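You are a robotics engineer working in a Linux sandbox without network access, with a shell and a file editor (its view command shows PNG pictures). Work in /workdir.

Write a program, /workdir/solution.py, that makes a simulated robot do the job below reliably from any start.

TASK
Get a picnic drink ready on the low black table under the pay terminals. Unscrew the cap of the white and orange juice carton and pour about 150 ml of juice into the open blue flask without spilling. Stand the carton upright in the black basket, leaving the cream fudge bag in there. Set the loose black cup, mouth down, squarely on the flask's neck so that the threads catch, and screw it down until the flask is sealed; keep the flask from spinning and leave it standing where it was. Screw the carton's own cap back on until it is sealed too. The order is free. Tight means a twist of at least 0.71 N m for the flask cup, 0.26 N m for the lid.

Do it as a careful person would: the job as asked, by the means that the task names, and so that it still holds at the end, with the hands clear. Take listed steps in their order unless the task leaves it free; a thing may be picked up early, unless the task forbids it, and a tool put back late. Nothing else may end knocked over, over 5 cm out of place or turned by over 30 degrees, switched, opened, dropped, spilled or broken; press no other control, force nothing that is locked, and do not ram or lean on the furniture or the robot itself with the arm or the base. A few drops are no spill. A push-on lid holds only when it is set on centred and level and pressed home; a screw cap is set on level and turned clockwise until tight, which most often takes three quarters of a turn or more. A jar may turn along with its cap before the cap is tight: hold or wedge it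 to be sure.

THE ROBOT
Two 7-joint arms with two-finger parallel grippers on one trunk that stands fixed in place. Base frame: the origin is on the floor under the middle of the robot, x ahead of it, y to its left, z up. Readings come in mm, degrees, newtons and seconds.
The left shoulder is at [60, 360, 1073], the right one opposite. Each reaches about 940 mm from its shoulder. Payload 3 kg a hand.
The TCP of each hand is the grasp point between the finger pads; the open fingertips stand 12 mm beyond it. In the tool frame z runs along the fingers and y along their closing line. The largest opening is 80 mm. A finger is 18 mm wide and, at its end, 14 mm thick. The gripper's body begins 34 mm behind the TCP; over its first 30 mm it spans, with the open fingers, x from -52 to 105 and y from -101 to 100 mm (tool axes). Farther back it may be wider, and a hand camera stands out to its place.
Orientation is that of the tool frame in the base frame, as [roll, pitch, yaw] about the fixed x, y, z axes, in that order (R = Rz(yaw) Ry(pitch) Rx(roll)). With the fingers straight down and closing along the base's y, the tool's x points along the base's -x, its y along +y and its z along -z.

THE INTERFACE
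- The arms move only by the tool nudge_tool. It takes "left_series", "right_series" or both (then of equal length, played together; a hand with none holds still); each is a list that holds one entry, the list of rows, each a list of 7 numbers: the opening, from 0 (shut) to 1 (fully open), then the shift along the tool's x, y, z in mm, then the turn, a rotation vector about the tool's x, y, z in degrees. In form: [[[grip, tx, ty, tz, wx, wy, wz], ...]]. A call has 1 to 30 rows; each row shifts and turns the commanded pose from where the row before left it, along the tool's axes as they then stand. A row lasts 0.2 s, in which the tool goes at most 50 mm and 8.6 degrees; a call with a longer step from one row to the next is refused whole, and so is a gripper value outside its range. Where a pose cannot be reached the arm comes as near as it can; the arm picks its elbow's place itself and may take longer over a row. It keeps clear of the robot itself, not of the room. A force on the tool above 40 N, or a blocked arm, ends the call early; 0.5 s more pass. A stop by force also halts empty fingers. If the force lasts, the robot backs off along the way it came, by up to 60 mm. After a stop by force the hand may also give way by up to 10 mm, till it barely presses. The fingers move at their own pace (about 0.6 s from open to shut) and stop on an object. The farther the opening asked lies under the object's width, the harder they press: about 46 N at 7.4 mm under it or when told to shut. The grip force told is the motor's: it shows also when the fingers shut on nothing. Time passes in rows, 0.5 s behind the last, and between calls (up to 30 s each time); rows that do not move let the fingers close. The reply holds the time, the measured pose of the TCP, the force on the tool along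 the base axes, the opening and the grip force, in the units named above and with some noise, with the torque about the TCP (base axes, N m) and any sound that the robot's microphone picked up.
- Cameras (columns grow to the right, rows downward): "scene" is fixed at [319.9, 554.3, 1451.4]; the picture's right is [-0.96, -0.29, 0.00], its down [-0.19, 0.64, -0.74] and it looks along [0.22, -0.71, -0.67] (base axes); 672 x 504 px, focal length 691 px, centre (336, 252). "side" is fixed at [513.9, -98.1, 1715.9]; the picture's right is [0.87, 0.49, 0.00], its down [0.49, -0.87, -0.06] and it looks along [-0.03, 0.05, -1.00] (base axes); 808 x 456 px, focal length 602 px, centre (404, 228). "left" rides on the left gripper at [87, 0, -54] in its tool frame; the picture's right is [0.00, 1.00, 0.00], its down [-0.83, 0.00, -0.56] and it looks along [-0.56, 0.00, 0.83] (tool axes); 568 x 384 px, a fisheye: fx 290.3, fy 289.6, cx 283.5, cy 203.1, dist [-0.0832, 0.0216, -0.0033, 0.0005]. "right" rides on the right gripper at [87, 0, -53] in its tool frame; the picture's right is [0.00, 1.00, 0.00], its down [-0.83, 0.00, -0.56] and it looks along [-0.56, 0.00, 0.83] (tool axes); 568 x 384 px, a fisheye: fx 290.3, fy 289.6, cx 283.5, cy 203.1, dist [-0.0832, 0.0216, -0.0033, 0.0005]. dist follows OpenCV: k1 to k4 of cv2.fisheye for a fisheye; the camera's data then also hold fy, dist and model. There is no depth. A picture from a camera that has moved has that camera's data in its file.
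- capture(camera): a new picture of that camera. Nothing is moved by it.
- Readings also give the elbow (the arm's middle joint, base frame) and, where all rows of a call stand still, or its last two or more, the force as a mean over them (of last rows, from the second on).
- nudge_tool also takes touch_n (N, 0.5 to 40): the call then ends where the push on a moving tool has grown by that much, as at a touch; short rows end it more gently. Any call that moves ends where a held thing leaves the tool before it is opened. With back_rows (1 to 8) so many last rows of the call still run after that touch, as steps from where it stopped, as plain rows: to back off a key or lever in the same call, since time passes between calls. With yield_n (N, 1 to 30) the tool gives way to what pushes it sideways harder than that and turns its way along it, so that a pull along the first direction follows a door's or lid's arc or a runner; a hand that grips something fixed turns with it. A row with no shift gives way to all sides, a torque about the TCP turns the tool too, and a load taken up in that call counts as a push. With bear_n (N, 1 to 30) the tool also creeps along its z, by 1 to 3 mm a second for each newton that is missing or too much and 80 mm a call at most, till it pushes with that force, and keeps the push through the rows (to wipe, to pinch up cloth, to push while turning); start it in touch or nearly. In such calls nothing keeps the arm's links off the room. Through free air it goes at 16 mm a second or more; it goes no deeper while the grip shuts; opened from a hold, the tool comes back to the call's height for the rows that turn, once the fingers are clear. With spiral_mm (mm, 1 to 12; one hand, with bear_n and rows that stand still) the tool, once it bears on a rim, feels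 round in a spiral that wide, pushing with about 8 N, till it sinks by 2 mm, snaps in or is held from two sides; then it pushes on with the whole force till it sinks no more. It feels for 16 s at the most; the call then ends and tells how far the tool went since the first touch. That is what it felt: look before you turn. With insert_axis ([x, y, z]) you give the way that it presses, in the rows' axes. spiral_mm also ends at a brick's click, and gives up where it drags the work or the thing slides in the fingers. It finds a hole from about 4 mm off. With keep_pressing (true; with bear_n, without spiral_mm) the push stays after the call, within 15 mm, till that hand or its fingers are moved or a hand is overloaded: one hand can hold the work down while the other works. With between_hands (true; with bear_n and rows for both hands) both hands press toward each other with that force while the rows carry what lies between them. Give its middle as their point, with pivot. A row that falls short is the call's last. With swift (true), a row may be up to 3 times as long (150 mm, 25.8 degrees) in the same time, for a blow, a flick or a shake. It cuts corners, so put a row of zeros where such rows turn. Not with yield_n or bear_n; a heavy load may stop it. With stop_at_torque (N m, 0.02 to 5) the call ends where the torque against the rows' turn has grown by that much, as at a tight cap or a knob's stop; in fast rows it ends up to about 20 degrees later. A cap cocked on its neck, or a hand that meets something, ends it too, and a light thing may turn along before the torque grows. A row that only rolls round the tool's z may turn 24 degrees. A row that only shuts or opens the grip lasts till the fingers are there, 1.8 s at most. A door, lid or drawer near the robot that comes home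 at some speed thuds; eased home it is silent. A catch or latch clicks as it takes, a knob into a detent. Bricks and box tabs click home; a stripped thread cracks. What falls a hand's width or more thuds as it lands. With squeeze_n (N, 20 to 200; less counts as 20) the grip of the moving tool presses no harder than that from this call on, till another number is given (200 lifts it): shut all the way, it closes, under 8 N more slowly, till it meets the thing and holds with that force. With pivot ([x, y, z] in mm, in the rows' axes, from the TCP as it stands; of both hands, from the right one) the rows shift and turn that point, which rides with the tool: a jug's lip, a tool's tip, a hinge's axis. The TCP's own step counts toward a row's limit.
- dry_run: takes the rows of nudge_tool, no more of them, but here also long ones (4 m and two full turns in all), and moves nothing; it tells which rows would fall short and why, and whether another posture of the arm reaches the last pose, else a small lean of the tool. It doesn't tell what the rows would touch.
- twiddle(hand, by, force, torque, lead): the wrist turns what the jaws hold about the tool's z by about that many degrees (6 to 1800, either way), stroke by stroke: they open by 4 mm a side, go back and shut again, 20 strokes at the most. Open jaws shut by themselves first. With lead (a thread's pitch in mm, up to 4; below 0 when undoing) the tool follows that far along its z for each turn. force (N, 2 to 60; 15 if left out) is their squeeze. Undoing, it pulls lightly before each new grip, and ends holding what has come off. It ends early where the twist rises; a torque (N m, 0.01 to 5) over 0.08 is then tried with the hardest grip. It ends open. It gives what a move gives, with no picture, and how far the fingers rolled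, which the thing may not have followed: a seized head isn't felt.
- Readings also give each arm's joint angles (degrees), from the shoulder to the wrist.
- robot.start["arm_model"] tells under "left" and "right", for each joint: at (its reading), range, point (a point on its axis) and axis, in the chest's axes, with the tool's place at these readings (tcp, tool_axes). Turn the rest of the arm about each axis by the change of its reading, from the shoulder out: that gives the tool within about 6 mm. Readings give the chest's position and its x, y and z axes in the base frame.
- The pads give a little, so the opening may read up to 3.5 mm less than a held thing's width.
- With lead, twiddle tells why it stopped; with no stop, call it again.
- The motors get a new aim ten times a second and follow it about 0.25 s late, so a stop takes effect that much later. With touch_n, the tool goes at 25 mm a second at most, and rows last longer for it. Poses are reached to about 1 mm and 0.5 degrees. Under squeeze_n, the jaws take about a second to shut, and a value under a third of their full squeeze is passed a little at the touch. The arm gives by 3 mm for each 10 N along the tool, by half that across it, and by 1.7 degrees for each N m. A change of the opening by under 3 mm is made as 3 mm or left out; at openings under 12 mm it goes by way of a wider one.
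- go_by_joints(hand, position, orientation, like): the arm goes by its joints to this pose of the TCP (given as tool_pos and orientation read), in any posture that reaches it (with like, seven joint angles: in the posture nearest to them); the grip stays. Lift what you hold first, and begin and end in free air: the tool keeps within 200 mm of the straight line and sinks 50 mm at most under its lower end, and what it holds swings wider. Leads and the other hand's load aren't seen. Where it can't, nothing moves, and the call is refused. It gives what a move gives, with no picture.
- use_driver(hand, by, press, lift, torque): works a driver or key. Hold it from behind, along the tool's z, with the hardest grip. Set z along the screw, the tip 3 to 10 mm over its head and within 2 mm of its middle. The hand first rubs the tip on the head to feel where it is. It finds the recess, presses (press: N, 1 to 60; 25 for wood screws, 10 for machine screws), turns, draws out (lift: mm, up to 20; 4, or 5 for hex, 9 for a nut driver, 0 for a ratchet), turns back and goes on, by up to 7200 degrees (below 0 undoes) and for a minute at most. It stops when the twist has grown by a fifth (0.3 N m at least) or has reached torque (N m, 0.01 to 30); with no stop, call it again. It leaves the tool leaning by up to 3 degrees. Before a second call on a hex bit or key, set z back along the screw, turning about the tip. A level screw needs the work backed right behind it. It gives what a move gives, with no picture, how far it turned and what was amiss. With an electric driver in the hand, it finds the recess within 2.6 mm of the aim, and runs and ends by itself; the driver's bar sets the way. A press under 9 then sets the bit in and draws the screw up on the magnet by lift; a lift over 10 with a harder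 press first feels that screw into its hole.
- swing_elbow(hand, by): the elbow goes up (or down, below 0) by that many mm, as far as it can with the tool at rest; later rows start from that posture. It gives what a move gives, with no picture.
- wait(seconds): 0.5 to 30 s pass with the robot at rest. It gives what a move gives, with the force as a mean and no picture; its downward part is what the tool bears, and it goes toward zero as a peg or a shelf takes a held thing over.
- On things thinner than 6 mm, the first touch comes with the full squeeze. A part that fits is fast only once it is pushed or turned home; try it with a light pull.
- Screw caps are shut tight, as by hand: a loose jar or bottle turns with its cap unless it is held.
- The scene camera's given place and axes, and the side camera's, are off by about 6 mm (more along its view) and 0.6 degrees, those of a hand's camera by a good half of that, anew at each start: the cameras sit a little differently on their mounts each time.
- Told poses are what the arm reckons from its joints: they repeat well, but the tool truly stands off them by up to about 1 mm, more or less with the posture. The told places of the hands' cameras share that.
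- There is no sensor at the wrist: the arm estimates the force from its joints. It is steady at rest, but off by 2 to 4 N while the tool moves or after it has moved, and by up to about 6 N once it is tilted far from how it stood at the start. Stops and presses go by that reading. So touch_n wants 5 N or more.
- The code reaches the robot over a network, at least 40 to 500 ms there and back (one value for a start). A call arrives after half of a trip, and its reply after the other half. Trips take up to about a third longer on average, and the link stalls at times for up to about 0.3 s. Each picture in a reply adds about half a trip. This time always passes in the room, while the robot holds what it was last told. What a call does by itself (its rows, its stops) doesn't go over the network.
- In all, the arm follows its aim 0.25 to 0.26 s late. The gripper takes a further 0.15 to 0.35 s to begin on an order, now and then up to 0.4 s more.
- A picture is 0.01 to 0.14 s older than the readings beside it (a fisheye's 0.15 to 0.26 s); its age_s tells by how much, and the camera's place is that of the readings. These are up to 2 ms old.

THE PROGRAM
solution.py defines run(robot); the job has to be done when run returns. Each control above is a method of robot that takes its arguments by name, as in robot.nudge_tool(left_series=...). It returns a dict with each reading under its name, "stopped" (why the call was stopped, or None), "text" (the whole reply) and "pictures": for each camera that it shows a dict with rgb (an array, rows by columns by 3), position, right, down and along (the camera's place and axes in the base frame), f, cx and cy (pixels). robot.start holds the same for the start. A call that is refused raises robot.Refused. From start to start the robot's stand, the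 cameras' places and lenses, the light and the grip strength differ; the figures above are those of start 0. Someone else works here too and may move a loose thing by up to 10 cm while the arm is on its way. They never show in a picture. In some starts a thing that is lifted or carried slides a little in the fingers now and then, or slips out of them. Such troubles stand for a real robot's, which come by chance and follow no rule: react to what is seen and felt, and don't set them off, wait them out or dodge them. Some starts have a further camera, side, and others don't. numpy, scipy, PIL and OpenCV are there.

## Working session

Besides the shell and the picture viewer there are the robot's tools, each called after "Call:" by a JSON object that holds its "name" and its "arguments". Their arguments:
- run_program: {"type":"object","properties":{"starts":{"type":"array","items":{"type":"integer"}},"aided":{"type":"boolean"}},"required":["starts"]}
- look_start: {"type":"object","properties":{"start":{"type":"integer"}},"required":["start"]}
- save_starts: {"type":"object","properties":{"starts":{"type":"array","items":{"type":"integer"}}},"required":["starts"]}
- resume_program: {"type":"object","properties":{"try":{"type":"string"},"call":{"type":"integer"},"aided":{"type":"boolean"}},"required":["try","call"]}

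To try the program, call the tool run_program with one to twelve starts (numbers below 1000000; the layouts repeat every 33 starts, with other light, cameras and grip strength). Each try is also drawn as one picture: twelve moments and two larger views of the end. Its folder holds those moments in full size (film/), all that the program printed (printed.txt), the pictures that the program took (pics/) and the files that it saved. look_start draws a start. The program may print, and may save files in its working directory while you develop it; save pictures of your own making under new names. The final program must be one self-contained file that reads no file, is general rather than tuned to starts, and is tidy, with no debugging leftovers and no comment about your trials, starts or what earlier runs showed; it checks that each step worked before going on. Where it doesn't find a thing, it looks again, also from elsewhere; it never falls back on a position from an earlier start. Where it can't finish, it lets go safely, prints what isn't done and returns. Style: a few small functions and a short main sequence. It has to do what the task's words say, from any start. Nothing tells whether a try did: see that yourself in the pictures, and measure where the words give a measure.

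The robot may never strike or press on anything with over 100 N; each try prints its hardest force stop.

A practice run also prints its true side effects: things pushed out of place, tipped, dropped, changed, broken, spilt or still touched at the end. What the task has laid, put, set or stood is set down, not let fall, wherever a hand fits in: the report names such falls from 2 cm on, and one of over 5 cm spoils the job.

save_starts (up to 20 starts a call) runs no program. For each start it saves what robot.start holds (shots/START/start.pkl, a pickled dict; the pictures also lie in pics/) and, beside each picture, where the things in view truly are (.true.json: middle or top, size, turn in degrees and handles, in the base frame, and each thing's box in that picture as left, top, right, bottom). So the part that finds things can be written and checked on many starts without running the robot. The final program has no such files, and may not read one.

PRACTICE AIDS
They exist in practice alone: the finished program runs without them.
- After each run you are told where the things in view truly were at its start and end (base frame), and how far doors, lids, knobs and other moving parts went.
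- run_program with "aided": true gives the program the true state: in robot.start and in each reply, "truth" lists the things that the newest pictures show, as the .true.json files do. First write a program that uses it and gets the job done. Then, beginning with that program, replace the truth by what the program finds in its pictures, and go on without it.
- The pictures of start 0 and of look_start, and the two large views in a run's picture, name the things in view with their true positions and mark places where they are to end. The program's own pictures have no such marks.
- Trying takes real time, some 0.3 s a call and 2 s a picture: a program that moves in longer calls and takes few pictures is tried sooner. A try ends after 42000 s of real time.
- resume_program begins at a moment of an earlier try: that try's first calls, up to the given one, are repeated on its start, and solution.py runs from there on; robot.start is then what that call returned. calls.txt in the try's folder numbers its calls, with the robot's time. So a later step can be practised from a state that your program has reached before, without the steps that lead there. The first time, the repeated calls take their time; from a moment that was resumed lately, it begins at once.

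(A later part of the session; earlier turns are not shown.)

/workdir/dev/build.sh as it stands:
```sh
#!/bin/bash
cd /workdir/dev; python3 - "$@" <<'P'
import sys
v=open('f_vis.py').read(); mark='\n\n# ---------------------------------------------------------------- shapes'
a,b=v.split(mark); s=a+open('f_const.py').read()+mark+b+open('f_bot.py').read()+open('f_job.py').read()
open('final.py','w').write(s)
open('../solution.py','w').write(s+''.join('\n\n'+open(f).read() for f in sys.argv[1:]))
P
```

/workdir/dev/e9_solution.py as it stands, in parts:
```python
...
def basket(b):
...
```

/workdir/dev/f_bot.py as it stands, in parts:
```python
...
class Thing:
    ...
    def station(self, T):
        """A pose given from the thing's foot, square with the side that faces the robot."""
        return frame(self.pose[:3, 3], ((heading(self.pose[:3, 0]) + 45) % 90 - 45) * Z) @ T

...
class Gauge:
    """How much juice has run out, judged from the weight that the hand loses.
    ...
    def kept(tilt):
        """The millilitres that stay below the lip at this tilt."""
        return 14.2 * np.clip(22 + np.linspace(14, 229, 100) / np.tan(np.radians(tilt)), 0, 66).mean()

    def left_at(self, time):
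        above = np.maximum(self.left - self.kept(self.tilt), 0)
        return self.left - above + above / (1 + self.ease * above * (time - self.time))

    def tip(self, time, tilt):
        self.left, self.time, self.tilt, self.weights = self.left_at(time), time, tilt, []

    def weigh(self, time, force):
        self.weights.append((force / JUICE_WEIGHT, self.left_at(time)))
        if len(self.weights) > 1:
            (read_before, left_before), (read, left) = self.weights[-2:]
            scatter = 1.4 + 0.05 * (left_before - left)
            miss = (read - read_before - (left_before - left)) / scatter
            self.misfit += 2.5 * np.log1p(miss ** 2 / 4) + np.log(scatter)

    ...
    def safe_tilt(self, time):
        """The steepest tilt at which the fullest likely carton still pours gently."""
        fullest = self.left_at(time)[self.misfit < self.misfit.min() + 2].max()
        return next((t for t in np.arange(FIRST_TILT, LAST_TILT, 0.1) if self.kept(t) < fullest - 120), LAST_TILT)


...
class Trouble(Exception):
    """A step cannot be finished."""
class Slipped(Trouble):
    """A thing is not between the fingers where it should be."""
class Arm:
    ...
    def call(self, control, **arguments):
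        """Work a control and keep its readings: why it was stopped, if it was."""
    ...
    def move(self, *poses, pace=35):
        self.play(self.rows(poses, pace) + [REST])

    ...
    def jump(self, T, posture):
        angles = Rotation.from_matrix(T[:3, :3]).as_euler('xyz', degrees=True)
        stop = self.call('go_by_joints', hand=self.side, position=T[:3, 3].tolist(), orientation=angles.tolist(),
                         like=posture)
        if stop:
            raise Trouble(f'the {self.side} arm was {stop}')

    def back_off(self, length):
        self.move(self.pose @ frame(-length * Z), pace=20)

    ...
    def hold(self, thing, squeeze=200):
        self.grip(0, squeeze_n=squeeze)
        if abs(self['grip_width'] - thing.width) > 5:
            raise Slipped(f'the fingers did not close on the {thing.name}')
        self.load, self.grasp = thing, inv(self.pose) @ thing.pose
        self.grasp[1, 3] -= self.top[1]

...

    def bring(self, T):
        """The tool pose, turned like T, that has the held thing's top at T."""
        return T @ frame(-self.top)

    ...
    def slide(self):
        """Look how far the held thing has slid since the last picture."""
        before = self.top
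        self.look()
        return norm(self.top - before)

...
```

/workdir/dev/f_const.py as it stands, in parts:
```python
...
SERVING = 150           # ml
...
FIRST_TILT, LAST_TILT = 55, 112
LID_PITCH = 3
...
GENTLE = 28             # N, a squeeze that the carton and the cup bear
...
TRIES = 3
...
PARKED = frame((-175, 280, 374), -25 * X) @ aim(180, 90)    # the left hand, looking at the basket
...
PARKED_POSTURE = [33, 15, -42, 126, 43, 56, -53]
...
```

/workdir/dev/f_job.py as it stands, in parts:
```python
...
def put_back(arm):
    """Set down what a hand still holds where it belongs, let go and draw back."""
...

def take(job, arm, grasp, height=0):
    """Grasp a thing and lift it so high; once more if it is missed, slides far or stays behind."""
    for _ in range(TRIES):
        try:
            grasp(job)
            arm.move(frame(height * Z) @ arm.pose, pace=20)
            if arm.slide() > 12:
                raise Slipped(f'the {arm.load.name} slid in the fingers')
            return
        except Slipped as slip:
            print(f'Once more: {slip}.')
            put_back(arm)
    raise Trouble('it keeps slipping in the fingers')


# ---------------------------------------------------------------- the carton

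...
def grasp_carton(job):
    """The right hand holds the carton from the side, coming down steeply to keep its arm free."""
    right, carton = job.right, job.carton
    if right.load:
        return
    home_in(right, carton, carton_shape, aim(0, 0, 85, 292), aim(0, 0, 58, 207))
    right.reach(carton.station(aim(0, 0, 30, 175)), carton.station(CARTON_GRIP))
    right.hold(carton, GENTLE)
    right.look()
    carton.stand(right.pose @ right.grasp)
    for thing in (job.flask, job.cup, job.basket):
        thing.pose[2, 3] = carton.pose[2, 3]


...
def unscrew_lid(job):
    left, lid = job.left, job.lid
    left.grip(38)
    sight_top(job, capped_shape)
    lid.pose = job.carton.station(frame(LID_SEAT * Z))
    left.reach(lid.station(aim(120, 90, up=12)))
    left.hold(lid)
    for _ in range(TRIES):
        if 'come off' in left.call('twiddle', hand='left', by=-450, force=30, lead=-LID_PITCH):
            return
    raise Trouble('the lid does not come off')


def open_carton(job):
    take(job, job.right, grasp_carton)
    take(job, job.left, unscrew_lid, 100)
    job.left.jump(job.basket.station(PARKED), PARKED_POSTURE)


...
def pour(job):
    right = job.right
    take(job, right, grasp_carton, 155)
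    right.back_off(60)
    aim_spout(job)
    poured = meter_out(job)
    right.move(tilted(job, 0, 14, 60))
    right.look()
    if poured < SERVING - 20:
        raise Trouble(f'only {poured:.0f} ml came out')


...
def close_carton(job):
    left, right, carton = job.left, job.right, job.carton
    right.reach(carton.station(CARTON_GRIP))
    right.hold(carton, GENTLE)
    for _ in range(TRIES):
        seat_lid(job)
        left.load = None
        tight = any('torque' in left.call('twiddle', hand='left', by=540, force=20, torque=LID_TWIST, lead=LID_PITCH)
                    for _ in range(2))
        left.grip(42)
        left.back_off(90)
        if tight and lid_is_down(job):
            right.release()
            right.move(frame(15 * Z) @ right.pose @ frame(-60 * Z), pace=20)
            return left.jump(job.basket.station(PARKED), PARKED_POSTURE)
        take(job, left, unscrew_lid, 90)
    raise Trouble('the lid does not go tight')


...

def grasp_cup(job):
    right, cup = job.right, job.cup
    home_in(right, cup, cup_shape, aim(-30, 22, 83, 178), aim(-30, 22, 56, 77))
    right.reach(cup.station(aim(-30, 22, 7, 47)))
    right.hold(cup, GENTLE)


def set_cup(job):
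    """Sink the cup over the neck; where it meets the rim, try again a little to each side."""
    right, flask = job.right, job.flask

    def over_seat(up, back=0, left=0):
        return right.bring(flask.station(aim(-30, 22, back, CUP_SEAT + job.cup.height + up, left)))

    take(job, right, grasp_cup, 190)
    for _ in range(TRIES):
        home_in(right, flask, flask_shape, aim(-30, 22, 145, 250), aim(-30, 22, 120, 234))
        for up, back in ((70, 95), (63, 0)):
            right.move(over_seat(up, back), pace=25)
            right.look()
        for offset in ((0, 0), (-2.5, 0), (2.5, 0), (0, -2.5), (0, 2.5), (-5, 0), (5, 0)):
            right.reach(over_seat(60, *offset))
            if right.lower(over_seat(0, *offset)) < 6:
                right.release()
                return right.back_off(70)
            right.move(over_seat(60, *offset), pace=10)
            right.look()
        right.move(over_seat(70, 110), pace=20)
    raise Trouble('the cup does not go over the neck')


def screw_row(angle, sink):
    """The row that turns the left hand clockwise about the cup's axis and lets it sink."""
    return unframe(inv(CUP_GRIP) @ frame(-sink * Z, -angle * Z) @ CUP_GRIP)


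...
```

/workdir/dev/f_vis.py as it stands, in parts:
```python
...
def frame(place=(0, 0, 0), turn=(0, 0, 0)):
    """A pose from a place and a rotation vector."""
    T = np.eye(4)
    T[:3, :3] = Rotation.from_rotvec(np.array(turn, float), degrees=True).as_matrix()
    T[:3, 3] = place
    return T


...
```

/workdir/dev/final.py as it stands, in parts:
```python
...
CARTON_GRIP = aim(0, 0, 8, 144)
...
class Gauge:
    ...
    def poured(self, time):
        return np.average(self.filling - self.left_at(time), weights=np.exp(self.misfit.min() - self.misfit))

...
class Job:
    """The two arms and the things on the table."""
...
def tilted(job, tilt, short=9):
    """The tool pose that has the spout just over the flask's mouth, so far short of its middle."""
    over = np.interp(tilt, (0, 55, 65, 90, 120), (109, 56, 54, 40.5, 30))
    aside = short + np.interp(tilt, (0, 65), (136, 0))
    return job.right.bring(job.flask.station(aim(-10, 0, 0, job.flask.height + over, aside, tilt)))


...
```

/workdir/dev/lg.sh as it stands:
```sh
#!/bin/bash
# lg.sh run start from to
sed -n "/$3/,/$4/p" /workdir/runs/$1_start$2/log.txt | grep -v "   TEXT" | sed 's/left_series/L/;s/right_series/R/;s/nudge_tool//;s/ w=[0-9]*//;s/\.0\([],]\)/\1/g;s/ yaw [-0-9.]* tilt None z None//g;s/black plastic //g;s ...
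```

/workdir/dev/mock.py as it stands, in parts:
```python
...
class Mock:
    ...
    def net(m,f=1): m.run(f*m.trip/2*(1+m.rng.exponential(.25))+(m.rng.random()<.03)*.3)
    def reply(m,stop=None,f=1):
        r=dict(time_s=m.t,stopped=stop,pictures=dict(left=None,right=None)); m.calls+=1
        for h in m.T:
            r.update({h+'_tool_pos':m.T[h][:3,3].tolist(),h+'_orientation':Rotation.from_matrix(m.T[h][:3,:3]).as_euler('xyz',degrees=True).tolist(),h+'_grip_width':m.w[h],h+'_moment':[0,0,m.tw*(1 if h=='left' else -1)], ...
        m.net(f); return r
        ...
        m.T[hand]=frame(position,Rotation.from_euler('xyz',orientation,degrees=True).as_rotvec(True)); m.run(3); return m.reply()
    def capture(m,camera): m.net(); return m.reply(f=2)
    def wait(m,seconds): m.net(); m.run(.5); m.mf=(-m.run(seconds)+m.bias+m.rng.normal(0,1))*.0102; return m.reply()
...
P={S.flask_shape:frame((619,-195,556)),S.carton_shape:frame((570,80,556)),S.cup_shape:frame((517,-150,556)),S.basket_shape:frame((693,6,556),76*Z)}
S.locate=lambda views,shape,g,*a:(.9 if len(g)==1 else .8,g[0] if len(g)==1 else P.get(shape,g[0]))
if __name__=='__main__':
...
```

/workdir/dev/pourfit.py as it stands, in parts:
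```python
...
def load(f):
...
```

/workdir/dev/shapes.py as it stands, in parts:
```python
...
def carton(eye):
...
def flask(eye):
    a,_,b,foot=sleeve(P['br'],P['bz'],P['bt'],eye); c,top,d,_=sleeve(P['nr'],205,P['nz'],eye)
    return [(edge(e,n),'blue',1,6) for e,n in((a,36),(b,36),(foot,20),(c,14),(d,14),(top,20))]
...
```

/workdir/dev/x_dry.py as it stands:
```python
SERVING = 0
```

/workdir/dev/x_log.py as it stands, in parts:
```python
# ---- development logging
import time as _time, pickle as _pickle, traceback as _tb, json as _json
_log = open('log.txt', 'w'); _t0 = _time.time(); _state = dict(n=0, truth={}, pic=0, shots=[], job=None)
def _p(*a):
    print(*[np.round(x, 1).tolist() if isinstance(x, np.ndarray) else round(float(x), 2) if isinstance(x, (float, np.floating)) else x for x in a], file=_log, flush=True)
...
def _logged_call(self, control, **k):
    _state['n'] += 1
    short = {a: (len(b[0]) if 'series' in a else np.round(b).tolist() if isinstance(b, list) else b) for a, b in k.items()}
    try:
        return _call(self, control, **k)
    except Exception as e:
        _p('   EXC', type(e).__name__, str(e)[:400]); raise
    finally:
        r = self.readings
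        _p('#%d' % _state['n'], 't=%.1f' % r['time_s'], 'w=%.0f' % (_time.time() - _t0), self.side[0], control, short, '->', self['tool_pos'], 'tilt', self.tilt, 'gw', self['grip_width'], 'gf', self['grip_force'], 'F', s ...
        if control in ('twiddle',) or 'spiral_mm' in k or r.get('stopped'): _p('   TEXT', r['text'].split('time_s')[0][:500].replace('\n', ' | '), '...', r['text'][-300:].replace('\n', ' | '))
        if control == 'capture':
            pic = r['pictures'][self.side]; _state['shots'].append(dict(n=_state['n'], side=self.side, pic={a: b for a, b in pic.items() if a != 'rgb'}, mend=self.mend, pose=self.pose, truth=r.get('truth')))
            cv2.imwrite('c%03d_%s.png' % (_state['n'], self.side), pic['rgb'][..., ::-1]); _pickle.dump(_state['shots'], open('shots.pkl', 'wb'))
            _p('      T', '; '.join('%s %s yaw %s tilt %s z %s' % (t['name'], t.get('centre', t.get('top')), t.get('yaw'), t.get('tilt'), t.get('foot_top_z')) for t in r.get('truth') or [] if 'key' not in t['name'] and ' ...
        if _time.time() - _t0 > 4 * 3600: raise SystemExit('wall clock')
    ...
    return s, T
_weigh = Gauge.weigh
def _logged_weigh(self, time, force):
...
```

```bash
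cd /workdir/dev; grep -l "slipped" ../runs/0*/log.txt ../runs/0*/printed.txt; ./lg.sh 012 28 "STEP set_cup" "#86" 330 | head -60; ./lg.sh 012 26 "STEP pour" "#30" 330
```

```text
../runs/012_start28/log.txt
../runs/012_start28/printed.txt
== STEP set_cup
#66 t=173.5 r  {'R': 8} -> [443, -62.9, 733.4] tilt 22.0 gw 80.0 gf 0.1 F [2.7, -4.9, 4.6] Mz 0.14 0.04 
#67 t=173.5 r capture -> [443, -62.9, 733.4] tilt 22.0 gw 80.0 gf 0.1 F [2.7, -4.9, 4.6] Mz 0.14 0.04 
      T carton [696, 75, 676] yaw 169.0 tilt 0 z [560, 793]; flask [619, -145, 682] yaw 180.0 tilt 0 z [556, 809]; basket [693, 56, 558]; flask cup [517, -100, 589] yaw 180.0 tilt 0 z [556, 622]; fudge bag [681, -21, 604] yaw -99.0 tilt 0 z [560, 648]; lid [696, 75, 791] yaw 82.0 tilt 0 z [785, 796]; basket [693, 56, 598] yaw -1
   locate cup_shape 1 support 0.88 foot [517.9, -101, 555] yaw -2.08 z [-0.1, -0, 100] moved 5.03
   locate cup_shape 9 support 0.89 foot [517.9, -101, 555] yaw -1.93 z [-0.1, -0, 100] moved 5.01
#68 t=175.4 r  {'R': 5} -> [469.4, -73.2, 632.3] tilt 22.0 gw 80.0 gf 0.1 F [0.5, -6.6, 6.4] Mz 0.22 0.33 
#69 t=175.4 r capture -> [469.4, -73.2, 632.3] tilt 22.0 gw 80.0 gf 0.1 F [0.5, -6.6, 6.4] Mz 0.22 0.33 
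      T carton [696, 75, 676] yaw 169.0 tilt 0 z [560, 793]; flask [619, -145, 682] yaw 180.0 tilt 0 z [556, 809]; basket [693, 56, 558]; flask cup [517, -100, 589] yaw 180.0 tilt 0 z [556, 622]; fudge bag [681, -21, 604] yaw -99.0 tilt 0 z [560, 648]; basket [693, 56, 598] yaw -105.0 tilt 0 z [556, 641]; lid [696, 75, 791] yaw 
   locate cup_shape 1 support 0.87 foot [518.4, -101.2, 555.2] yaw -2.99 z [0.1, 0, 100] moved 0.59
   locate cup_shape 9 support 0.84 foot [518.3, -101.2, 555.3] yaw 3.28 z [0.1, 0.1, 100] moved 0.56
#70 t=177.4 r  {'R': 5} -> [512, -97, 602.5] tilt 22.0 gw 80.0 gf 0.1 F [0.3, -6, 4.9] Mz 0.22 0.19 
#71 t=178.8 r  {'R': 1, 'squeeze_n': 28} -> [512, -97, 602.5] tilt 22.0 gw 72.0 gf 29.2 F [0.4, -5.8, 5] Mz 0.21 0.19 
   EXC Slipped the cup slipped out of the fingers
#72 t=181.6 r  {'R': 11} -> [511.5, -97.8, 792.3] tilt 22.3 gw 67.6 gf 0.1 F [1.2, -4.4, 4.5] Mz 0.21 0.11 STOP stopped in row 11 (right hand): the held thing left the tool
#73 t=182.8 r  {'R': 1} -> [511.6, -97.7, 792.4] tilt 22.2 gw 80.0 gf 0.2 F [1.3, -4.4, 4.6] Mz 0.21 0.1 
#74 t=184.2 r  {'R': 4} -> [471.3, -74.3, 811.3] tilt 22.2 gw 80.0 gf 0.0 F [2.4, -6.4, 3.6] Mz 0.22 0.17 
#75 t=185.7 r  {'R': 4} -> [446.7, -59.6, 733.5] tilt 22.1 gw 80.0 gf 0.1 F [1.2, -6.9, 5.5] Mz 0.24 0.23 
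#76 t=185.7 r capture -> [446.7, -59.6, 733.5] tilt 22.1 gw 80.0 gf 0.1 F [1.2, -6.9, 5.5] Mz 0.24 0.23 
      T carton [696, 75, 676] yaw 169.0 tilt 0 z [560, 793]; flask [619, -145, 682] yaw 180.0 tilt 0 z [556, 809]; basket [693, 56, 558]; flask cup [519, -94, 589] yaw 177.0 tilt 0 z [556, 622]; fudge bag [681, -21, 604] yaw -99.0 tilt 0 z [560, 648]; lid [696, 75, 791] yaw 82.0 tilt 0 z [785, 796]; basket [693, 56, 598] yaw -10
   locate cup_shape 1 support 0.9 foot [520.3, -94.2, 555.1] yaw 0.1 z [-0.1, -0, 100] moved 7.16
   locate cup_shape 9 support 0.89 foot [520.4, -94.2, 555.1] yaw 1.16 z [-0.1, -0, 100] moved 7.21
#77 t=187.5 r  {'R': 4} -> [472, -66.7, 631.7] tilt 21.9 gw 80.0 gf 0.1 F [1.5, -6.3, 4.9] Mz -0.08 0.19 
#78 t=187.5 r capture -> [472, -66.7, 631.7] tilt 21.9 gw 80.0 gf 0.1 F [1.5, -6.3, 4.9] Mz -0.08 0.19 
      T carton [696, 75, 676] yaw 169.0 tilt 0 z [560, 793]; flask [619, -145, 682] yaw 180.0 tilt 0 z [556, 809]; basket [693, 56, 558]; flask cup [519, -94, 589] yaw 177.0 tilt 0 z [556, 622]; fudge bag [681, -21, 604] yaw -99.0 tilt 0 z [560, 648]; basket [693, 56, 598] yaw -105.0 tilt 0 z [556, 641]; lid [696, 75, 791] yaw 8
   locate cup_shape 1 support 0.88 foot [519.7, -93.7, 555.4] yaw 3.03 z [0, -0.1, 100] moved 0.87
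   locate cup_shape 9 support 0.88 foot [519.7, -93.7, 555.4] yaw 2.94 z [0, -0.1, 100] moved 0.88
#79 t=189.5 r  {'R': 5} -> [513.9, -90.2, 602.4] tilt 22.0 gw 80.0 gf 0.2 F [0.4, -6.4, 5.8] Mz -0.09 0.24 
#80 t=190.9 r  {'R': 1, 'squeeze_n': 28} -> [513.9, -90, 602.5] tilt 22.0 gw 71.6 gf 29.6 F [0, -6.5, 5.9] Mz -0.09 0.25 
#81 t=193.7 r  {'R': 11} -> [513.6, -89.9, 792.4] tilt 22.0 gw 71.2 gf 29.2 F [1.4, -7, 4.2] Mz 0.06 0.29 
#82 t=194.7 r  {'R': 2} -> [494.8, -74.4, 805.1] tilt 22.0 gw 71.2 gf 29.1 F [2, -7.2, 4.8] Mz 0.01 0.36 
#83 t=194.7 r capture -> [494.8, -74.4, 805.1] tilt 22.0 gw 71.2 gf 29.1 F [2, -7.2, 4.8] Mz 0.01 0.36 
      T carton [696, 75, 676] yaw 169.0 tilt 0 z [560, 793]; flask [619, -145, 682] yaw 180.0 tilt 0 z [556, 809]; basket [693, 56, 558]; flask cup [501, -77, 791] yaw 176.0 tilt 0 z [758, 824]; lid [696, 75, 791] yaw 82.0 tilt 0 z [785, 796]; fudge bag [681, -21, 604] yaw -99.0 tilt 0 z [560, 648]; basket [693, 56, 598] yaw -10
   locate cup_shape 1 support 0.6 foot [502.6, -77.8, 756.4] yaw -0.56 z [-0.4, 0.4, 100] moved 2.61
   locate flask_shape 1 support 0.83 foot [619.1, -144.6, 555.3] yaw -0.91 z [0.1, -0.1, 100] moved 2.78
   locate flask_shape 9 support 0.84 foot [619.1, -144.6, 555.3] yaw -0.92 z [0.1, -0.1, 100] moved 2.77
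#84 t=196.1 r  {'R': 2} -> [515.7, -85.4, 788.9] tilt 22.0 gw 71.2 gf 29.2 F [-0.5, -5.1, 4.4] Mz 0.03 0.31 
#85 t=196.1 r capture -> [515.7, -85.4, 788.9] tilt 22.0 gw 71.2 gf 29.2 F [-0.5, -5.1, 4.4] Mz 0.03 0.31 
      T carton [696, 75, 676] yaw 169.0 tilt 0 z [560, 793]; flask [619, -145, 682] yaw 180.0 tilt 0 z [556, 809]; basket [693, 56, 558]; flask cup [522, -88, 775] yaw 177.0 tilt 0 z [742, 808]; lid [696, 75, 791] yaw 82.0 tilt 0 z [785, 796]; fudge bag [681, -21, 604] yaw -99.0 tilt 0 z [560, 648]; basket [693, 56, 598] yaw -10
   locate cup_shape 1 support 0.56 foot [524, -88.4, 739.1] yaw -0.01 z [-0, -0, 100] moved 1.27
   locate flask_shape 1 support 0.82 foot [618.5, -144.8, 555.6] yaw -0.93 z [0, -0.2, 100] moved 0.79
   locate flask_shape 9 support 0.83 foot [618.6, -144.8, 555.5] yaw -0.87 z [0, -0.2, 100] moved 0.71
#86 t=198.2 r  {'R': 5} -> [528.1, -94.4, 877.5] tilt 22.1 gw 71.2 gf 29.1 F [0.2, -4.7, 3.2] Mz 0.02 0.23 
== STEP pour
#26 t=84.5 r  {'R': 8} -> [560.9, 179.7, 831.5] tilt 0.3 gw 65.3 gf 28.7 F [1.7, 3.2, -5.2] Mz 0.08 -0.15 
#27 t=84.5 r capture -> [560.9, 179.7, 831.5] tilt 0.3 gw 65.3 gf 28.7 F [1.7, 3.2, -5.2] Mz 0.08 -0.15 
      T carton [569, 179, 766] yaw -180.0 tilt 1 z [649, 883]; flask [619, -95, 682] yaw 180.0 tilt 0 z [556, 809]; basket [693, 106, 558]; lid [592, 417, 924] yaw 43.0 tilt 25 z [911, 937]; basket [693, 106, 598] yaw -105.0 tilt 0 z [556, 641]; fudge bag [681, 29, 604] yaw -99.0 tilt 0 z [560, 648]; flask cup [517, -50, 589] ya
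   locate carton_shape 1 support 0.14 foot [570, 178.8, 675.9] yaw 0.1 z [0.3, 0.5, 100] moved 9.49
#28 t=86.7 r  {'R': 5} -> [541, 71.3, 830.4] tilt 0.4 gw 65.3 gf 29.2 F [1.1, 4.1, -3.4] Mz 0.09 -0.26 
#29 t=86.7 r capture -> [541, 71.3, 830.4] tilt 0.4 gw 65.3 gf 29.2 F [1.1, 4.1, -3.4] Mz 0.09 -0.26 
      T carton [549, 70, 765] yaw 170.0 tilt 0 z [648, 882]; flask [619, -95, 682] yaw 180.0 tilt 0 z [556, 809]; basket [693, 106, 558]; lid [592, 417, 924] yaw 43.0 tilt 25 z [911, 937]; flask cup [517, -50, 589] yaw 180.0 tilt 0 z [556, 622]; fudge bag [681, 29, 604] yaw -99.0 tilt 0 z [560, 648]; basket [693, 106, 598] yaw -
   locate carton_shape 1 support 0.12 foot [550.5, 70.7, 676] yaw -10.27 z [0.2, -0.8, 100] moved 8.31
   locate flask_shape 1 support 0.64 foot [619.9, -97.4, 555.5] yaw -0.22 z [0.1, 0, 100] moved 3.58
   locate flask_shape 9 support 0.63 foot [619.8, -97.2, 555.5] yaw -0.18 z [0.1, -0, 100] moved 3.37
#30 t=88.7 r  {'R': 3} -> [587.5, 59.8, 830.9] tilt 0.0 gw 65.3 gf 29.1 F [2.6, 2.3, -3.9] Mz 0.1 -0.05 
```

```bash
cd /workdir/runs; cat 012_start28/printed.txt; sed -n 68,76p 012_start28/calls.txt | cut -c1-300; grep -l "left the tool" */*.txt; ls 011_start*/ | head -30; cat 012_start26/printed.txt
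```

```text
poured 0
Once more: the cup slipped out of the fingers.
Stopped: the cup does not go over the neck. Not done: set the cup on the flask; screw the cup down
68 175.4 s nudge_tool
69 175.5 s capture
70 177.4 s nudge_tool
71 178.8 s nudge_tool
72 181.6 s nudge_tool
73 182.8 s nudge_tool
74 184.2 s nudge_tool
75 185.7 s nudge_tool
76 185.8 s capture
011_start10/printed.txt
012_start28/log.txt
011_start10/:
calls.txt
film
film.png
pics
printed.txt
shots.json
solution.py

011_start11/:
calls.txt
film
film.png
pics
printed.txt
shots.json
solution.py

011_start12/:
calls.txt
film
film.png
pics
printed.txt
shots.json
solution.py

011_start13/:
calls.txt
film
poured 0
Stopped: the basket is not to be seen. Not done: stand the carton in the basket; screw the lid back on; set the cup on the flask; screw the cup down
```

```bash
cd /workdir/runs; grep -n -B4 -A4 "left the tool" 011_start10/printed.txt | cut -c1-330 | head -30; cat 012_start28/film/* >/dev/null; ls 012_start28/film
```

```text
82-196.7 look right p[468.8 -22.5 632.1] o[179.8, -67.9, -30.1] q[ 59.  62.  -2. 106. -87.  66. -13.] f[0.3 1.  3.1] m[ 0.46  0.26 -0.13] w79.9 gf0.0 stop=None
83-199.2  right p[510.6 -44.9 604. ] o[179.8, -67.9, -30.0] q[ 56.  67.  -5. 101. -90.  63. -13.] f[2.  0.  2.1] m[ 0.28  0.35 -0.26] w79.9 gf0.1 stop=None
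84-200.6 cup right p[510.9 -45.3 603.9] o[179.8, -67.9, -30.0] q[ 56.  67.  -5. 101. -90.  63. -13.] f[ 1.7 -0.6  1.7] m[ 0.37  0.3  -0.14] w72.2 gf27.8 stop=None
85-   T {'name': 'flask cup', 'centre': [518.0, -49.0, 589.0], 'yaw': 180.0, 'tilt': 0, 'foot_top_z': [556.0, 622.0]}
86:   >> stopped in row 2 (right hand): the held thing left the tool; the commanded pose is now the measured one
87-203.7  right p[514.5 -35.5 789.7] o[178.8, -68.1, -29.0] q[ 56.  39.  -5. 120. -87.  64. -24.] f[ 2.5 -0.5  2.2] m[ 0.45  0.29 -0.48] w22.2 gf0.0 stop=None
88-   T {'name': 'flask cup', 'centre': [517.0, -50.0, 589.0], 'yaw': 178.0, 'tilt': 0, 'foot_top_z': [556.0, 622.0]}
89-Traceback (most recent call last):
90-  File "solution.py", line 224, in run
00_0s.png
01_28s.png
02_39s.png
03_80s.png
04_95s.png
05_111s.png
06_132s.png
07_173s.png
08_194s.png
09_218s.png
10_245s.png
11_270s.png
```

```bash
cd /workdir/dev; python3 - <<'E'
def sub(f,a,b,n=1):
    s=open(f).read(); assert s.count(a)==n,(f,a,s.count(a)); open(f,'w').write(s.replace(a,b))
s=open('f_job.py').read()
a=s.index('def take('); b=s.index('# ---------------------------------------------------------------- the carton')
s=s[:a]+'''def persist(job, arm, action):
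    """Carry out an action; once more if the thing that it takes is missed, slides far or slips out."""
    for _ in range(TRIES):
        try:
            return action(job)
        except Slipped as slip:
            print(f'Once more: {slip}.')
            put_back(arm)
    raise Trouble('it keeps slipping in the fingers')


'''+s[b:]
open('f_job.py','w').write(s)
f='f_job.py'
sub(f,'''lead=-LID_PITCH):
            return
''','''lead=-LID_PITCH):
            return left.lift(100)
''')
sub(f,'''    take(job, job.right, grasp_carton)
    take(job, job.left, unscrew_lid, 100)
    job.left.jump(job.basket.station(PARKED), PARKED_POSTURE)
''','''    persist(job, job.right, grasp_carton)
    persist(job, job.left, unscrew_lid)
    job.left.jump(job.basket.station(PARKED), PARKED_POSTURE)


def lift_carton(job):
    if not job.right.load:
        grasp_carton(job)
    job.right.lift(155)
    job.right.back_off(60)
''')
sub(f,'''    if right.load:
        return
''','')
sub(f,'''    take(job, right, grasp_carton, 155)
    right.back_off(60)
''','''    persist(job, right, lift_carton)
''')
sub(f,'take(job, left, unscrew_lid, 90)','persist(job, left, unscrew_lid)')
sub(f,'''    right.hold(cup, GENTLE)
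''','''    right.hold(cup, GENTLE)
    right.lift(190)
''')
sub(f,'''def set_cup(job):
''','''def sink_cup(job):
''')
sub(f,'take(job, right, grasp_cup, 190)','grasp_cup(job)')
sub(f,'''def screw_row(''','''def set_cup(job):
    persist(job, job.right, sink_cup)


def screw_row(''')
sub('f_bot.py','''    def bring(self, T):''','''    def lift(self, height):
        self.move(frame(height * Z) @ self.pose, pace=20)
        if self.slide() > 12:
            raise Slipped(f'the {self.load.name} slid in the fingers')

    def bring(self, T):''')
sub('mock.py',"def capture(m,camera): m.net(); return m.reply(f=2)","def capture(m,camera): m.net(); return dict(pictures=m.reply(f=2)['pictures'])")
sub('mock.py',"S.locate=","S.fit=lambda v,s,g,sp:(.9,g)\nS.locate=")
sub('x_log.py',"_weigh = Gauge.weigh","""_fit = fit
def fit(views, shape, guess, spread):
    s, T = _fit(views, shape, guess, spread)
    if _sys._getframe(1).f_code.co_name == 'look': _p('   track', getattr(shape, '__name__', ''), 'support', s, 'foot', T[:3, 3], 'moved', (T - guess)[:3, 3], 'z', (T[:3, 2] * 100))
    return s, T
_weigh = Gauge.weigh""")
sub('x_log.py',"json as _json","json as _json, sys as _sys")
sub('x_log.py',"        if control in ('twiddle',)","        if control != 'capture' and 'heard' in r.get('text', ''): _p('   HEARD', r['text'].split('heard')[1][:60].replace('\\n', ' | '))\n        if control in ('twiddle',)")
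E
./build.sh x_log.py x_dry.py; timeout 900 python3 mock.py
```

```text
Done: the juice is in the flask, the carton is in the basket, and both are sealed.
154.88170616935187 204 280.9500000000296 362.4
nominal 0.05 poured 150 sd 8.6 [137 164] flow 18.4 max 20.5 qmax 14 18
nominal 0.5 poured 147 sd 6.8 [133 160] flow 23.3 max 29.5 qmax 14 17
k wide 0.05 poured 149 sd 7.8 [135 168] flow 19.0 max 21.8 qmax 14 16
k wide 0.5 poured 148 sd 11.9 [130 168] flow 23.8 max 28.1 qmax 15 21
n1.5 0.05 poured 148 sd 6.0 [137 157] flow 20.4 max 22.1 qmax 12 13
n1.5 0.5 poured 142 sd 8.9 [131 161] flow 23.7 max 28.1 qmax 11 12
n2.5 0.05 poured 152 sd 6.7 [140 162] flow 18.3 max 20.1 qmax 17 22
n2.5 0.5 poured 161 sd 9.0 [142 178] flow 24.1 max 26.4 qmax 20 24
slope.85 0.05 poured 144 sd 7.8 [128 153] flow 19.7 max 23.0 qmax 12 14
slope.85 0.5 poured 137 sd 11.8 [119 161] flow 24.0 max 27.5 qmax 13 20
slope1.15 0.05 poured 157 sd 11.9 [139 176] flow 18.2 max 21.2 qmax 16 22
slope1.15 0.5 poured 160 sd 11.4 [131 180] flow 23.3 max 26.8 qmax 17 19/workdir/dev/final.py:455: UserWarning: Gimbal lock detected. Setting third angle to zero since it is not possible to uniquely determine all angles.
  reply = getattr(self.robot, control)(**arguments)
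```

```bash
cd /workdir/dev; cat tune.py; cat pourfit.py | head -60; ls ../runs
```

```text
import sys,warnings; warnings.simplefilter('ignore')
import numpy as np, io, contextlib
import final as S, mock
from mock import *
def trial(prior,thr,ex,last=25,N=10):
    def init(self,time,tilt):
        self.filling, self.ease = grid(np.arange(100, 900, 2), np.geomspace(0.8e-3, 2.0e-3, 11)).T
        self.misfit = prior * np.log(self.ease / 1.27e-3) ** 2
        self.left, self.time, self.tilt, self.weights = self.filling, time, tilt, []
    def safe(self,time):
        fullest = self.left_at(time)[self.misfit < self.misfit.min() + thr].max()
        return next((t for t in np.arange(FIRST_TILT, LAST_TILT, 0.1) if self.kept(t) < fullest - ex), LAST_TILT)
    S.Gauge.__init__=init; S.Gauge.safe_tilt=safe
    for label,kr,n,sl in(('nominal',.12,2,1),('n1.5',.12,1.5,1),('n2.5',.12,2.5,1),('slope.85',.12,2,.85),('slope1.15',.12,2,1.15)):
        rng=np.random.default_rng(1); o=[]
        for i in range(N):
            m=Mock(rng.uniform(280,700),rng.uniform(.04,.5),4.9*np.exp(rng.normal(0,kr)),n,sl,rng)
            with contextlib.redirect_stdout(io.StringIO()) as f: S.run(m)
            o.append((m.V0-m.V,m.flow,m.qmax))
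        o=np.array(o); print(prior,thr,ex,label,'poured %.0f sd %.1f [%.0f %.0f]'%(o[:,0].mean(),o[:,0].std(),o[:,0].min(),o[:,0].max()),'flow %.1f max %.1f'%(o[:,1].mean(),o[:,1].max()),'qmax %.0f %.0f'%(o[:,2].mean(),o[:,2].max()),flush=True)
for a in ((8,2,110),(20,2,110),(20,2,120),(20,1.2,120),(20,2,130)): trial(*a)
import numpy as np, sys, glob
from scipy.optimize import least_squares
def load(f):
    ev=[]; 
    for l in open(f):
        a=l.split()
        if not a: continue
        if a[0]=='N': ev.append(dict(tilt=float(a[1]),t=float(a[2]),f=float(a[5])/0.0102,m=[]))
        elif a[0]=='M': ev[-1]['m'].append((float(a[2]),float(a[5])/0.0102))
        elif a[0]=='BACK': back=(int(a[1]),float(a[2]))
    return ev,back
def veq(t):
    u=np.linspace(0,215,200); s,c=np.sin(np.radians(t)),np.cos(np.radians(t))
    return np.clip(22+(u+14)*c/s,0,66).mean()*215*66/1000
TT=np.arange(60,125,.25); VV=np.array([veq(t) for t in TT])
def sim(ev,back,V0,k,n,sc,lag):
    ev=[e for e in ev if e['tilt']>80]; plan=[(0,79)]
    for e in ev: plan+=[(e['t']-0.7+.25,plan[-1][1]),(e['t']-0.5+.25,e['tilt'])]
    trip=np.median([e['m'][1][0]-e['m'][0][0] for e in ev])-1.0
    tb=back[1]+trip+0.2*back[0]+.25; plan+=[(tb,plan[-1][1]),(tb+1.6,plan[-1][1]-32)]
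    T=np.arange(ev[0]['t']-1,tb+2,0.05); eq=sc*np.interp(np.interp(T,*zip(*plan)),TT,VV); V=V0*sc; out=[]
    for q in eq:
        V-=0.05*k*(max(0,V-q)/62)**n; out.append(V0*sc-V)
    res=[]
    for e in ev:
        m=np.array(e['m']); r=m[:,1]-np.interp(m[:,0]-lag,T,out); res+=list(r-r.mean())
    return np.array(res),out[-1]
if __name__=='__main__':
    fs=sorted(glob.glob('/workdir/runs/011_*/printed.txt'),key=lambda f:int(f.split('start')[1].split('/')[0])); D=[load(f) for f in fs]
    for lag in(0.25,0.5,0.75):
        def res(x): return np.concatenate([sim(*d,x[3+i],x[0],x[1],x[2],lag)[0] for i,d in enumerate(D)])
        r=least_squares(res,[5.5,1.9,1]+[300]*len(D),x_scale=[1,.1,.1]+[10]*len(D),loss='soft_l1',diff_step=1e-3); x=r.x
        print(lag,x[:3].round(2),'rms',res(x).std().round(2),'V0',(x[3:]*x[2]).round())
        print('   poured',[round(sim(*d,x[3+i],x[0],x[1],x[2],lag)[1]) for i,d in enumerate(D)])
    for i,d in enumerate(D): print(i+5,sim(*d,x[3+i],x[0],x[1],x[2],lag)[0].round().astype(int))
003_start0
004_start1
005_start0
006_start0
007_start0
008_start0
009_start0
010_start3
010_start4
011_start10
011_start11
011_start12
011_start13
011_start14
011_start15
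011_start16
011_start5
011_start6
011_start7
011_start8
011_start9
012_start17
012_start18
012_start19
012_start20
012_start21
012_start22
012_start23
012_start24
012_start25
012_start26
012_start27
012_start28
```

```bash
cd /workdir/dev; cat > t2.py <<'E'
import sys,warnings; warnings.simplefilter('ignore')
import numpy as np, io, contextlib
import final as S, mock
from mock import *
def one(V,trip,k,n,sl,rng,trace=False,meter=None):
    m=Mock(V,trip,k,n,sl,rng); m.open=True; job=S.Job(m); job.flask.pose=P[S.flask_shape]; job.carton.pose=P[S.carton_shape]
    r=job.right; r.load=job.carton; r.grasp=inv(CARTON_GRIP); r.opening=0; m.w['right']=66
    m.T['right']=S.tilted(job,50); m.plan=[(0,50)]; r.readings.update(m.reply()); r.move(S.tilted(job,55))
    if trace:
        w=S.Gauge.weigh
        def ww(self,t,f):
            w(self,t,f); p=np.exp(self.misfit.min()-self.misfit); print('  t %.1f tilt %.1f est %.0f true %.0f V0 %.0f k %.2f'%(t,self.tilt,self.poured(m.t),m.V0-m.V,np.average(self.filling,weights=p),1e3*np.average(self.ease,weights=p)))
        S.Gauge.weigh=ww
    est=(meter or S.meter_out)(job)
    if trace: S.Gauge.weigh=w
    return m.V0-m.V,est,m.flow,m.qmax
def table(meter=None,N=16):
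    for label,kr,n,sl in(('nominal',.12,2,1),('k wide',.35,2,1),('n1.5',.12,1.5,1),('n2.5',.12,2.5,1),('slope.85',.12,2,.85),('slope1.15',.12,2,1.15)):
        rng=np.random.default_rng(1); o=np.array([one(rng.uniform(280,700),rng.uniform(.04,.5),4.9*np.exp(rng.normal(0,kr)),n,sl,rng,meter=meter) for i in range(N)])
        print(label,'poured %.0f sd %.1f [%.0f %.0f]'%(o[:,0].mean(),o[:,0].std(),o[:,0].min(),o[:,0].max()),'est %.0f sd %.1f'%(o[:,1].mean(),o[:,1].std()),'flow %.1f max %.1f'%(o[:,2].mean(),o[:,2].max()),'qmax %.0f %.0f'%(o[:,3].mean(),o[:,3].max()),flush=True)
if __name__=='__main__':
    rng=np.random.default_rng(0)
    for V,trip in((350,.1),(500,.45)): print(V,trip,one(V,trip,4.9,2,1,rng,True))
    table()
E
time python3 t2.py; python3 pourfit.py | head -8
```

```text
  t 2.4 tilt 55.0 est 0 true 0 V0 499 k 1.29
  t 3.7 tilt 55.0 est 0 true 0 V0 500 k 1.29
  t 6.8 tilt 72.1 est 2 true 0 V0 500 k 1.29
  t 8.1 tilt 72.1 est 0 true 0 V0 470 k 1.28
  t 10.6 tilt 76.6 est 2 true 0 V0 470 k 1.28
  t 11.9 tilt 76.6 est 0 true 0 V0 437 k 1.28
  t 14.3 tilt 79.3 est 3 true 0 V0 437 k 1.28
  t 15.9 tilt 79.3 est 1 true 0 V0 415 k 1.28
  t 18.2 tilt 81.6 est 4 true 0 V0 415 k 1.28
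  t 20.2 tilt 81.6 est 1 true 0 V0 376 k 1.28
  t 22.4 tilt 84.1 est 4 true 0 V0 376 k 1.28
  t 23.7 tilt 84.1 est 0 true 0 V0 310 k 1.28
  t 26.4 tilt 86.8 est 3 true 0 V0 310 k 1.28
  t 27.8 tilt 86.8 est 0 true 0 V0 277 k 1.28
  t 30.1 tilt 89.3 est 4 true 1 V0 277 k 1.28
  t 31.4 tilt 89.3 est 0 true 1 V0 236 k 1.28
  t 34.0 tilt 91.9 est 5 true 20 V0 236 k 1.28
  t 35.3 tilt 91.9 est 27 true 29 V0 344 k 1.29
  t 37.6 tilt 93.3 est 50 true 53 V0 344 k 1.29
  t 38.8 tilt 93.3 est 54 true 63 V0 339 k 1.27
  t 41.1 tilt 94.4 est 77 true 87 V0 339 k 1.27
  t 42.4 tilt 94.4 est 88 true 97 V0 341 k 1.28
  t 44.8 tilt 95.6 est 113 true 122 V0 341 k 1.28
  t 46.2 tilt 95.6 est 125 true 133 V0 342 k 1.27
350 0.1 (np.float64(158.27825494891886), np.float64(149.67359776913017), np.float64(17.000000000000107), np.float64(14.134358774898981))
  t 4.5 tilt 55.0 est 0 true 0 V0 499 k 1.29
  t 6.9 tilt 55.0 est 0 true 0 V0 498 k 1.29
  t 11.8 tilt 72.2 est 3 true 0 V0 498 k 1.29
  t 14.5 tilt 72.2 est 0 true 0 V0 453 k 1.29
  t 18.5 tilt 77.6 est 3 true 0 V0 453 k 1.29
  t 21.3 tilt 77.6 est 0 true 0 V0 427 k 1.28
  t 25.1 tilt 80.5 est 5 true 0 V0 427 k 1.28
  t 27.5 tilt 80.5 est 0 true 0 V0 361 k 1.29
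  t 31.8 tilt 83.6 est 3 true 0 V0 361 k 1.29
  t 34.1 tilt 83.6 est 0 true 0 V0 320 k 1.28
  t 38.0 tilt 86.5 est 4 true 20 V0 320 k 1.28
  t 40.3 tilt 86.5 est 33 true 30 V0 502 k 1.28
  t 44.0 tilt 88.3 est 65 true 62 V0 502 k 1.28
  t 46.4 tilt 88.3 est 78 true 76 V0 503 k 1.29
  t 50.2 tilt 89.9 est 113 true 110 V0 503 k 1.29
  t 52.7 tilt 89.9 est 127 true 125 V0 502 k 1.29
  t 55.1 tilt 89.9 est 136 true 134 V0 503 k 1.28
  t 57.4 tilt 89.9 est 143 true 141 V0 503 k 1.28
  t 60.0 tilt 89.9 est 148 true 147 V0 503 k 1.27
500 0.45 (np.float64(147.86855700923763), np.float64(150.05582151508426), np.float64(26.050000000000235), np.float64(14.019546043646697))
nominal poured 151 sd 7.7 [137 164] est 150 sd 0.4 flow 19.6 max 23.6 qmax 14 17
k wide poured 149 sd 10.9 [126 169] est 150 sd 0.4 flow 20.8 max 23.3 qmax 14 19
n1.5 poured 143 sd 8.3 [127 160] est 150 sd 0.3 flow 21.8 max 26.4 qmax 12 13
n2.5 poured 158 sd 8.6 [143 175] est 150 sd 0.5 flow 20.8 max 24.7 qmax 19 26
slope.85 poured 140 sd 9.8 [122 159] est 150 sd 0.3 flow 22.2 max 26.8 qmax 12 16
slope1.15 poured 162 sd 8.7 [146 180] est 150 sd 0.3 flow 20.2 max 26.9 qmax 17 20
0.25 [4.87 2.01 1.  ] rms 1.36 V0 [332. 327. 371. 346. 361. 382. 448. 346. 372. 336. 316. 307.]
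   poured [158, 169, 168, 135, 148, 154, 146, 127, 169, 132, 153, 100]
0.5 [3.17 2.33 0.94] rms 1.35 V0 [329. 325. 367. 342. 356. 376. 437. 342. 368. 332. 314. 306.]
   poured [151, 161, 160, 127, 140, 145, 137, 120, 161, 125, 145, 95]
0.75 [2.1  2.63 0.89] rms 1.33 V0 [325. 321. 360. 337. 349. 367. 424. 336. 361. 327. 311. 303.]
   poured [143, 153, 151, 120, 131, 136, 127, 113, 152, 118, 138, 90]
5 [ 0  0  0  0 -1  1  0  0  0 -2  1  1  4  0  1  0 -1 -2 -2  0  1]
6 [ 0  0  0  0 -1  1  1 -1  2 -2 -3 -1  1  1  0  1  1  0 -1  2]
real	0m21.147s
user	0m21.235s
sys	0m0.080s
/workdir/dev/pourfit.py:23: RuntimeWarning: divide by zero encountered in scalar power
  V-=0.05*k*(max(0,V-q)/62)**n; out.append(V0*sc-V)
/workdir/dev/pourfit.py:26: RuntimeWarning: invalid value encountered in subtract
  m=np.array(e['m']); r=m[:,1]-np.interp(m[:,0]-lag,T,out); res+=list(r-r.mean())
```

```bash
cd /workdir/dev; cat > t3.py <<'E'
from t2 import *
def mk(thr,need,last,every,ex):
    def safe(self,time):
        fullest = self.left_at(time)[self.misfit < self.misfit.min() + 2].max()
        return next((t for t in np.arange(FIRST_TILT, LAST_TILT, 0.1) if self.kept(t) < fullest - min(ex,SERVING+last-self.poured(time))), LAST_TILT)
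    S.Gauge.safe_tilt=safe
    def meter_out(job):
        right, lag = job.right, 0
        gauge = Gauge(right.time, right.tilt)
        while gauge.poured(right.time + 3.5 * lag + 1.5) < SERVING and len(gauge.weights) < 15:
            before, steeper = right.time, gauge.safe_tilt(right.time)
            slack = len(gauge.weights) >= need and steeper > gauge.tilt + (thr if gauge.poured(right.time)<70 and len(gauge.weights)<7 else .5) and gauge.poured(right.time) < SERVING - 10
            if slack or right.slide() > 3:
                tilt = steeper if slack else gauge.tilt
                right.move(*(tilted(job, t) for t in [*np.arange(gauge.tilt + 4, tilt, 4), tilt]))
                gauge.tip(right.time - 0.55, right.tilt)
            else:
                right.call('wait', seconds=0.5)
                gauge.weigh(right.time - 0.25, right['mean force'][2])
                lag = (right.time - before - 1) / 2.5
        totals = np.array([gauge.poured(right.time + lag + 0.35 + 0.2 * rests) for rests in range(20)])
        rests = abs(totals - SERVING).argmin()
        right.move(*[right.pose] * rests, *(tilted(job, t, 5) for t in np.linspace(gauge.tilt, 0, 25)[1:]))
        return totals[rests]
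    return meter_out
def mk2(rest,ex,last):
    def safe(self,time):
        fullest = self.left_at(time)[self.misfit < self.misfit.min() + 2].max()
        return next((t for t in np.arange(FIRST_TILT, LAST_TILT, 0.1) if self.kept(t) < fullest - min(ex,SERVING+last-self.poured(time))), LAST_TILT)
    S.Gauge.safe_tilt=safe
    def meter_out(job):
        right, lag = job.right, 0
        gauge = Gauge(right.time, right.tilt)
        while gauge.poured(right.time + 3.5 * lag + 1.5) < SERVING and len(gauge.weights) < 15:
            before, steeper = right.time, gauge.safe_tilt(right.time)
            slack = len(gauge.weights) > 1 and right.time>gauge.time+rest and steeper > gauge.tilt + .5
            if slack or right.slide() > 3:
                tilt = steeper if slack else gauge.tilt
                right.move(*(tilted(job, t) for t in [*np.arange(gauge.tilt + 4, tilt, 4), tilt]))
                gauge.tip(right.time - 0.55, right.tilt)
            else:
                right.call('wait', seconds=0.5)
                gauge.weigh(right.time - 0.25, right['mean force'][2])
                lag = (right.time - before - 1) / 2.5
        totals = np.array([gauge.poured(right.time + lag + 0.35 + 0.2 * rests) for rests in range(20)])
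        rests = abs(totals - SERVING).argmin()
        right.move(*[right.pose] * rests, *(tilted(job, t, 5) for t in np.linspace(gauge.tilt, 0, 25)[1:]))
        return totals[rests]
    return meter_out
if __name__=='__main__':
  for a in eval(sys.argv[1]): print(a); table(mk2(*a))
E
(python3 t3.py "[(5,120,70),(7,120,70)]" > o1.txt &  python3 t3.py "[(5,135,70),(7,135,60)]" > o2.txt; wait); cat o1.txt o2.txt
```

```text
(5, 120, 70)
nominal poured 148 sd 3.5 [141 154] est 150 sd 0.3 flow 22.4 max 25.4 qmax 15 16
k wide poured 151 sd 5.7 [143 164] est 150 sd 0.3 flow 23.2 max 26.4 qmax 15 22
n1.5 poured 143 sd 4.7 [134 154] est 150 sd 0.3 flow 23.4 max 25.7 qmax 11 12
n2.5 poured 158 sd 8.1 [146 181] est 150 sd 0.3 flow 22.1 max 26.0 qmax 20 25
slope.85 poured 138 sd 6.0 [130 156] est 150 sd 0.3 flow 24.3 max 29.9 qmax 13 14
slope1.15 poured 158 sd 7.8 [146 172] est 150 sd 0.3 flow 22.2 max 25.4 qmax 17 19
(7, 120, 70)
nominal poured 149 sd 5.1 [139 158] est 150 sd 0.2 flow 25.3 max 31.3 qmax 15 20
k wide poured 149 sd 6.5 [136 158] est 150 sd 0.2 flow 24.0 max 27.8 qmax 15 19
n1.5 poured 142 sd 3.5 [136 149] est 150 sd 0.3 flow 25.4 max 31.0 qmax 11 12
n2.5 poured 158 sd 8.0 [141 175] est 150 sd 0.3 flow 26.1 max 29.9 qmax 21 26
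slope.85 poured 140 sd 9.5 [126 160] est 150 sd 0.5 flow 27.7 max 32.0 qmax 13 17
slope1.15 poured 162 sd 6.3 [149 174] est 150 sd 0.3 flow 23.7 max 28.2 qmax 18 20
(5, 135, 70)
nominal poured 151 sd 7.1 [137 164] est 150 sd 0.3 flow 20.5 max 23.7 qmax 19 24
k wide poured 149 sd 7.9 [136 161] est 150 sd 0.2 flow 21.0 max 24.7 qmax 19 29
n1.5 poured 141 sd 4.8 [131 149] est 150 sd 0.4 flow 21.0 max 23.9 qmax 13 14
n2.5 poured 161 sd 7.6 [148 177] est 150 sd 0.4 flow 20.4 max 23.4 qmax 27 32
slope.85 poured 140 sd 8.4 [126 163] est 150 sd 0.3 flow 21.7 max 24.8 qmax 16 21
slope1.15 poured 163 sd 7.1 [153 177] est 150 sd 0.5 flow 19.4 max 23.2 qmax 22 27
(7, 135, 60)
nominal poured 148 sd 2.1 [145 153] est 150 sd 0.2 flow 23.3 max 26.5 qmax 19 21
k wide poured 151 sd 5.4 [142 164] est 150 sd 0.2 flow 24.4 max 26.8 qmax 20 33
n1.5 poured 145 sd 3.5 [137 150] est 150 sd 0.2 flow 24.4 max 27.4 qmax 14 16
n2.5 poured 158 sd 3.6 [150 164] est 150 sd 0.2 flow 24.3 max 29.2 qmax 28 33
slope.85 poured 141 sd 7.8 [128 158] est 150 sd 0.2 flow 25.1 max 31.9 qmax 16 19
slope1.15 poured 159 sd 5.7 [151 171] est 150 sd 0.1 flow 22.2 max 27.6 qmax 23 27
```

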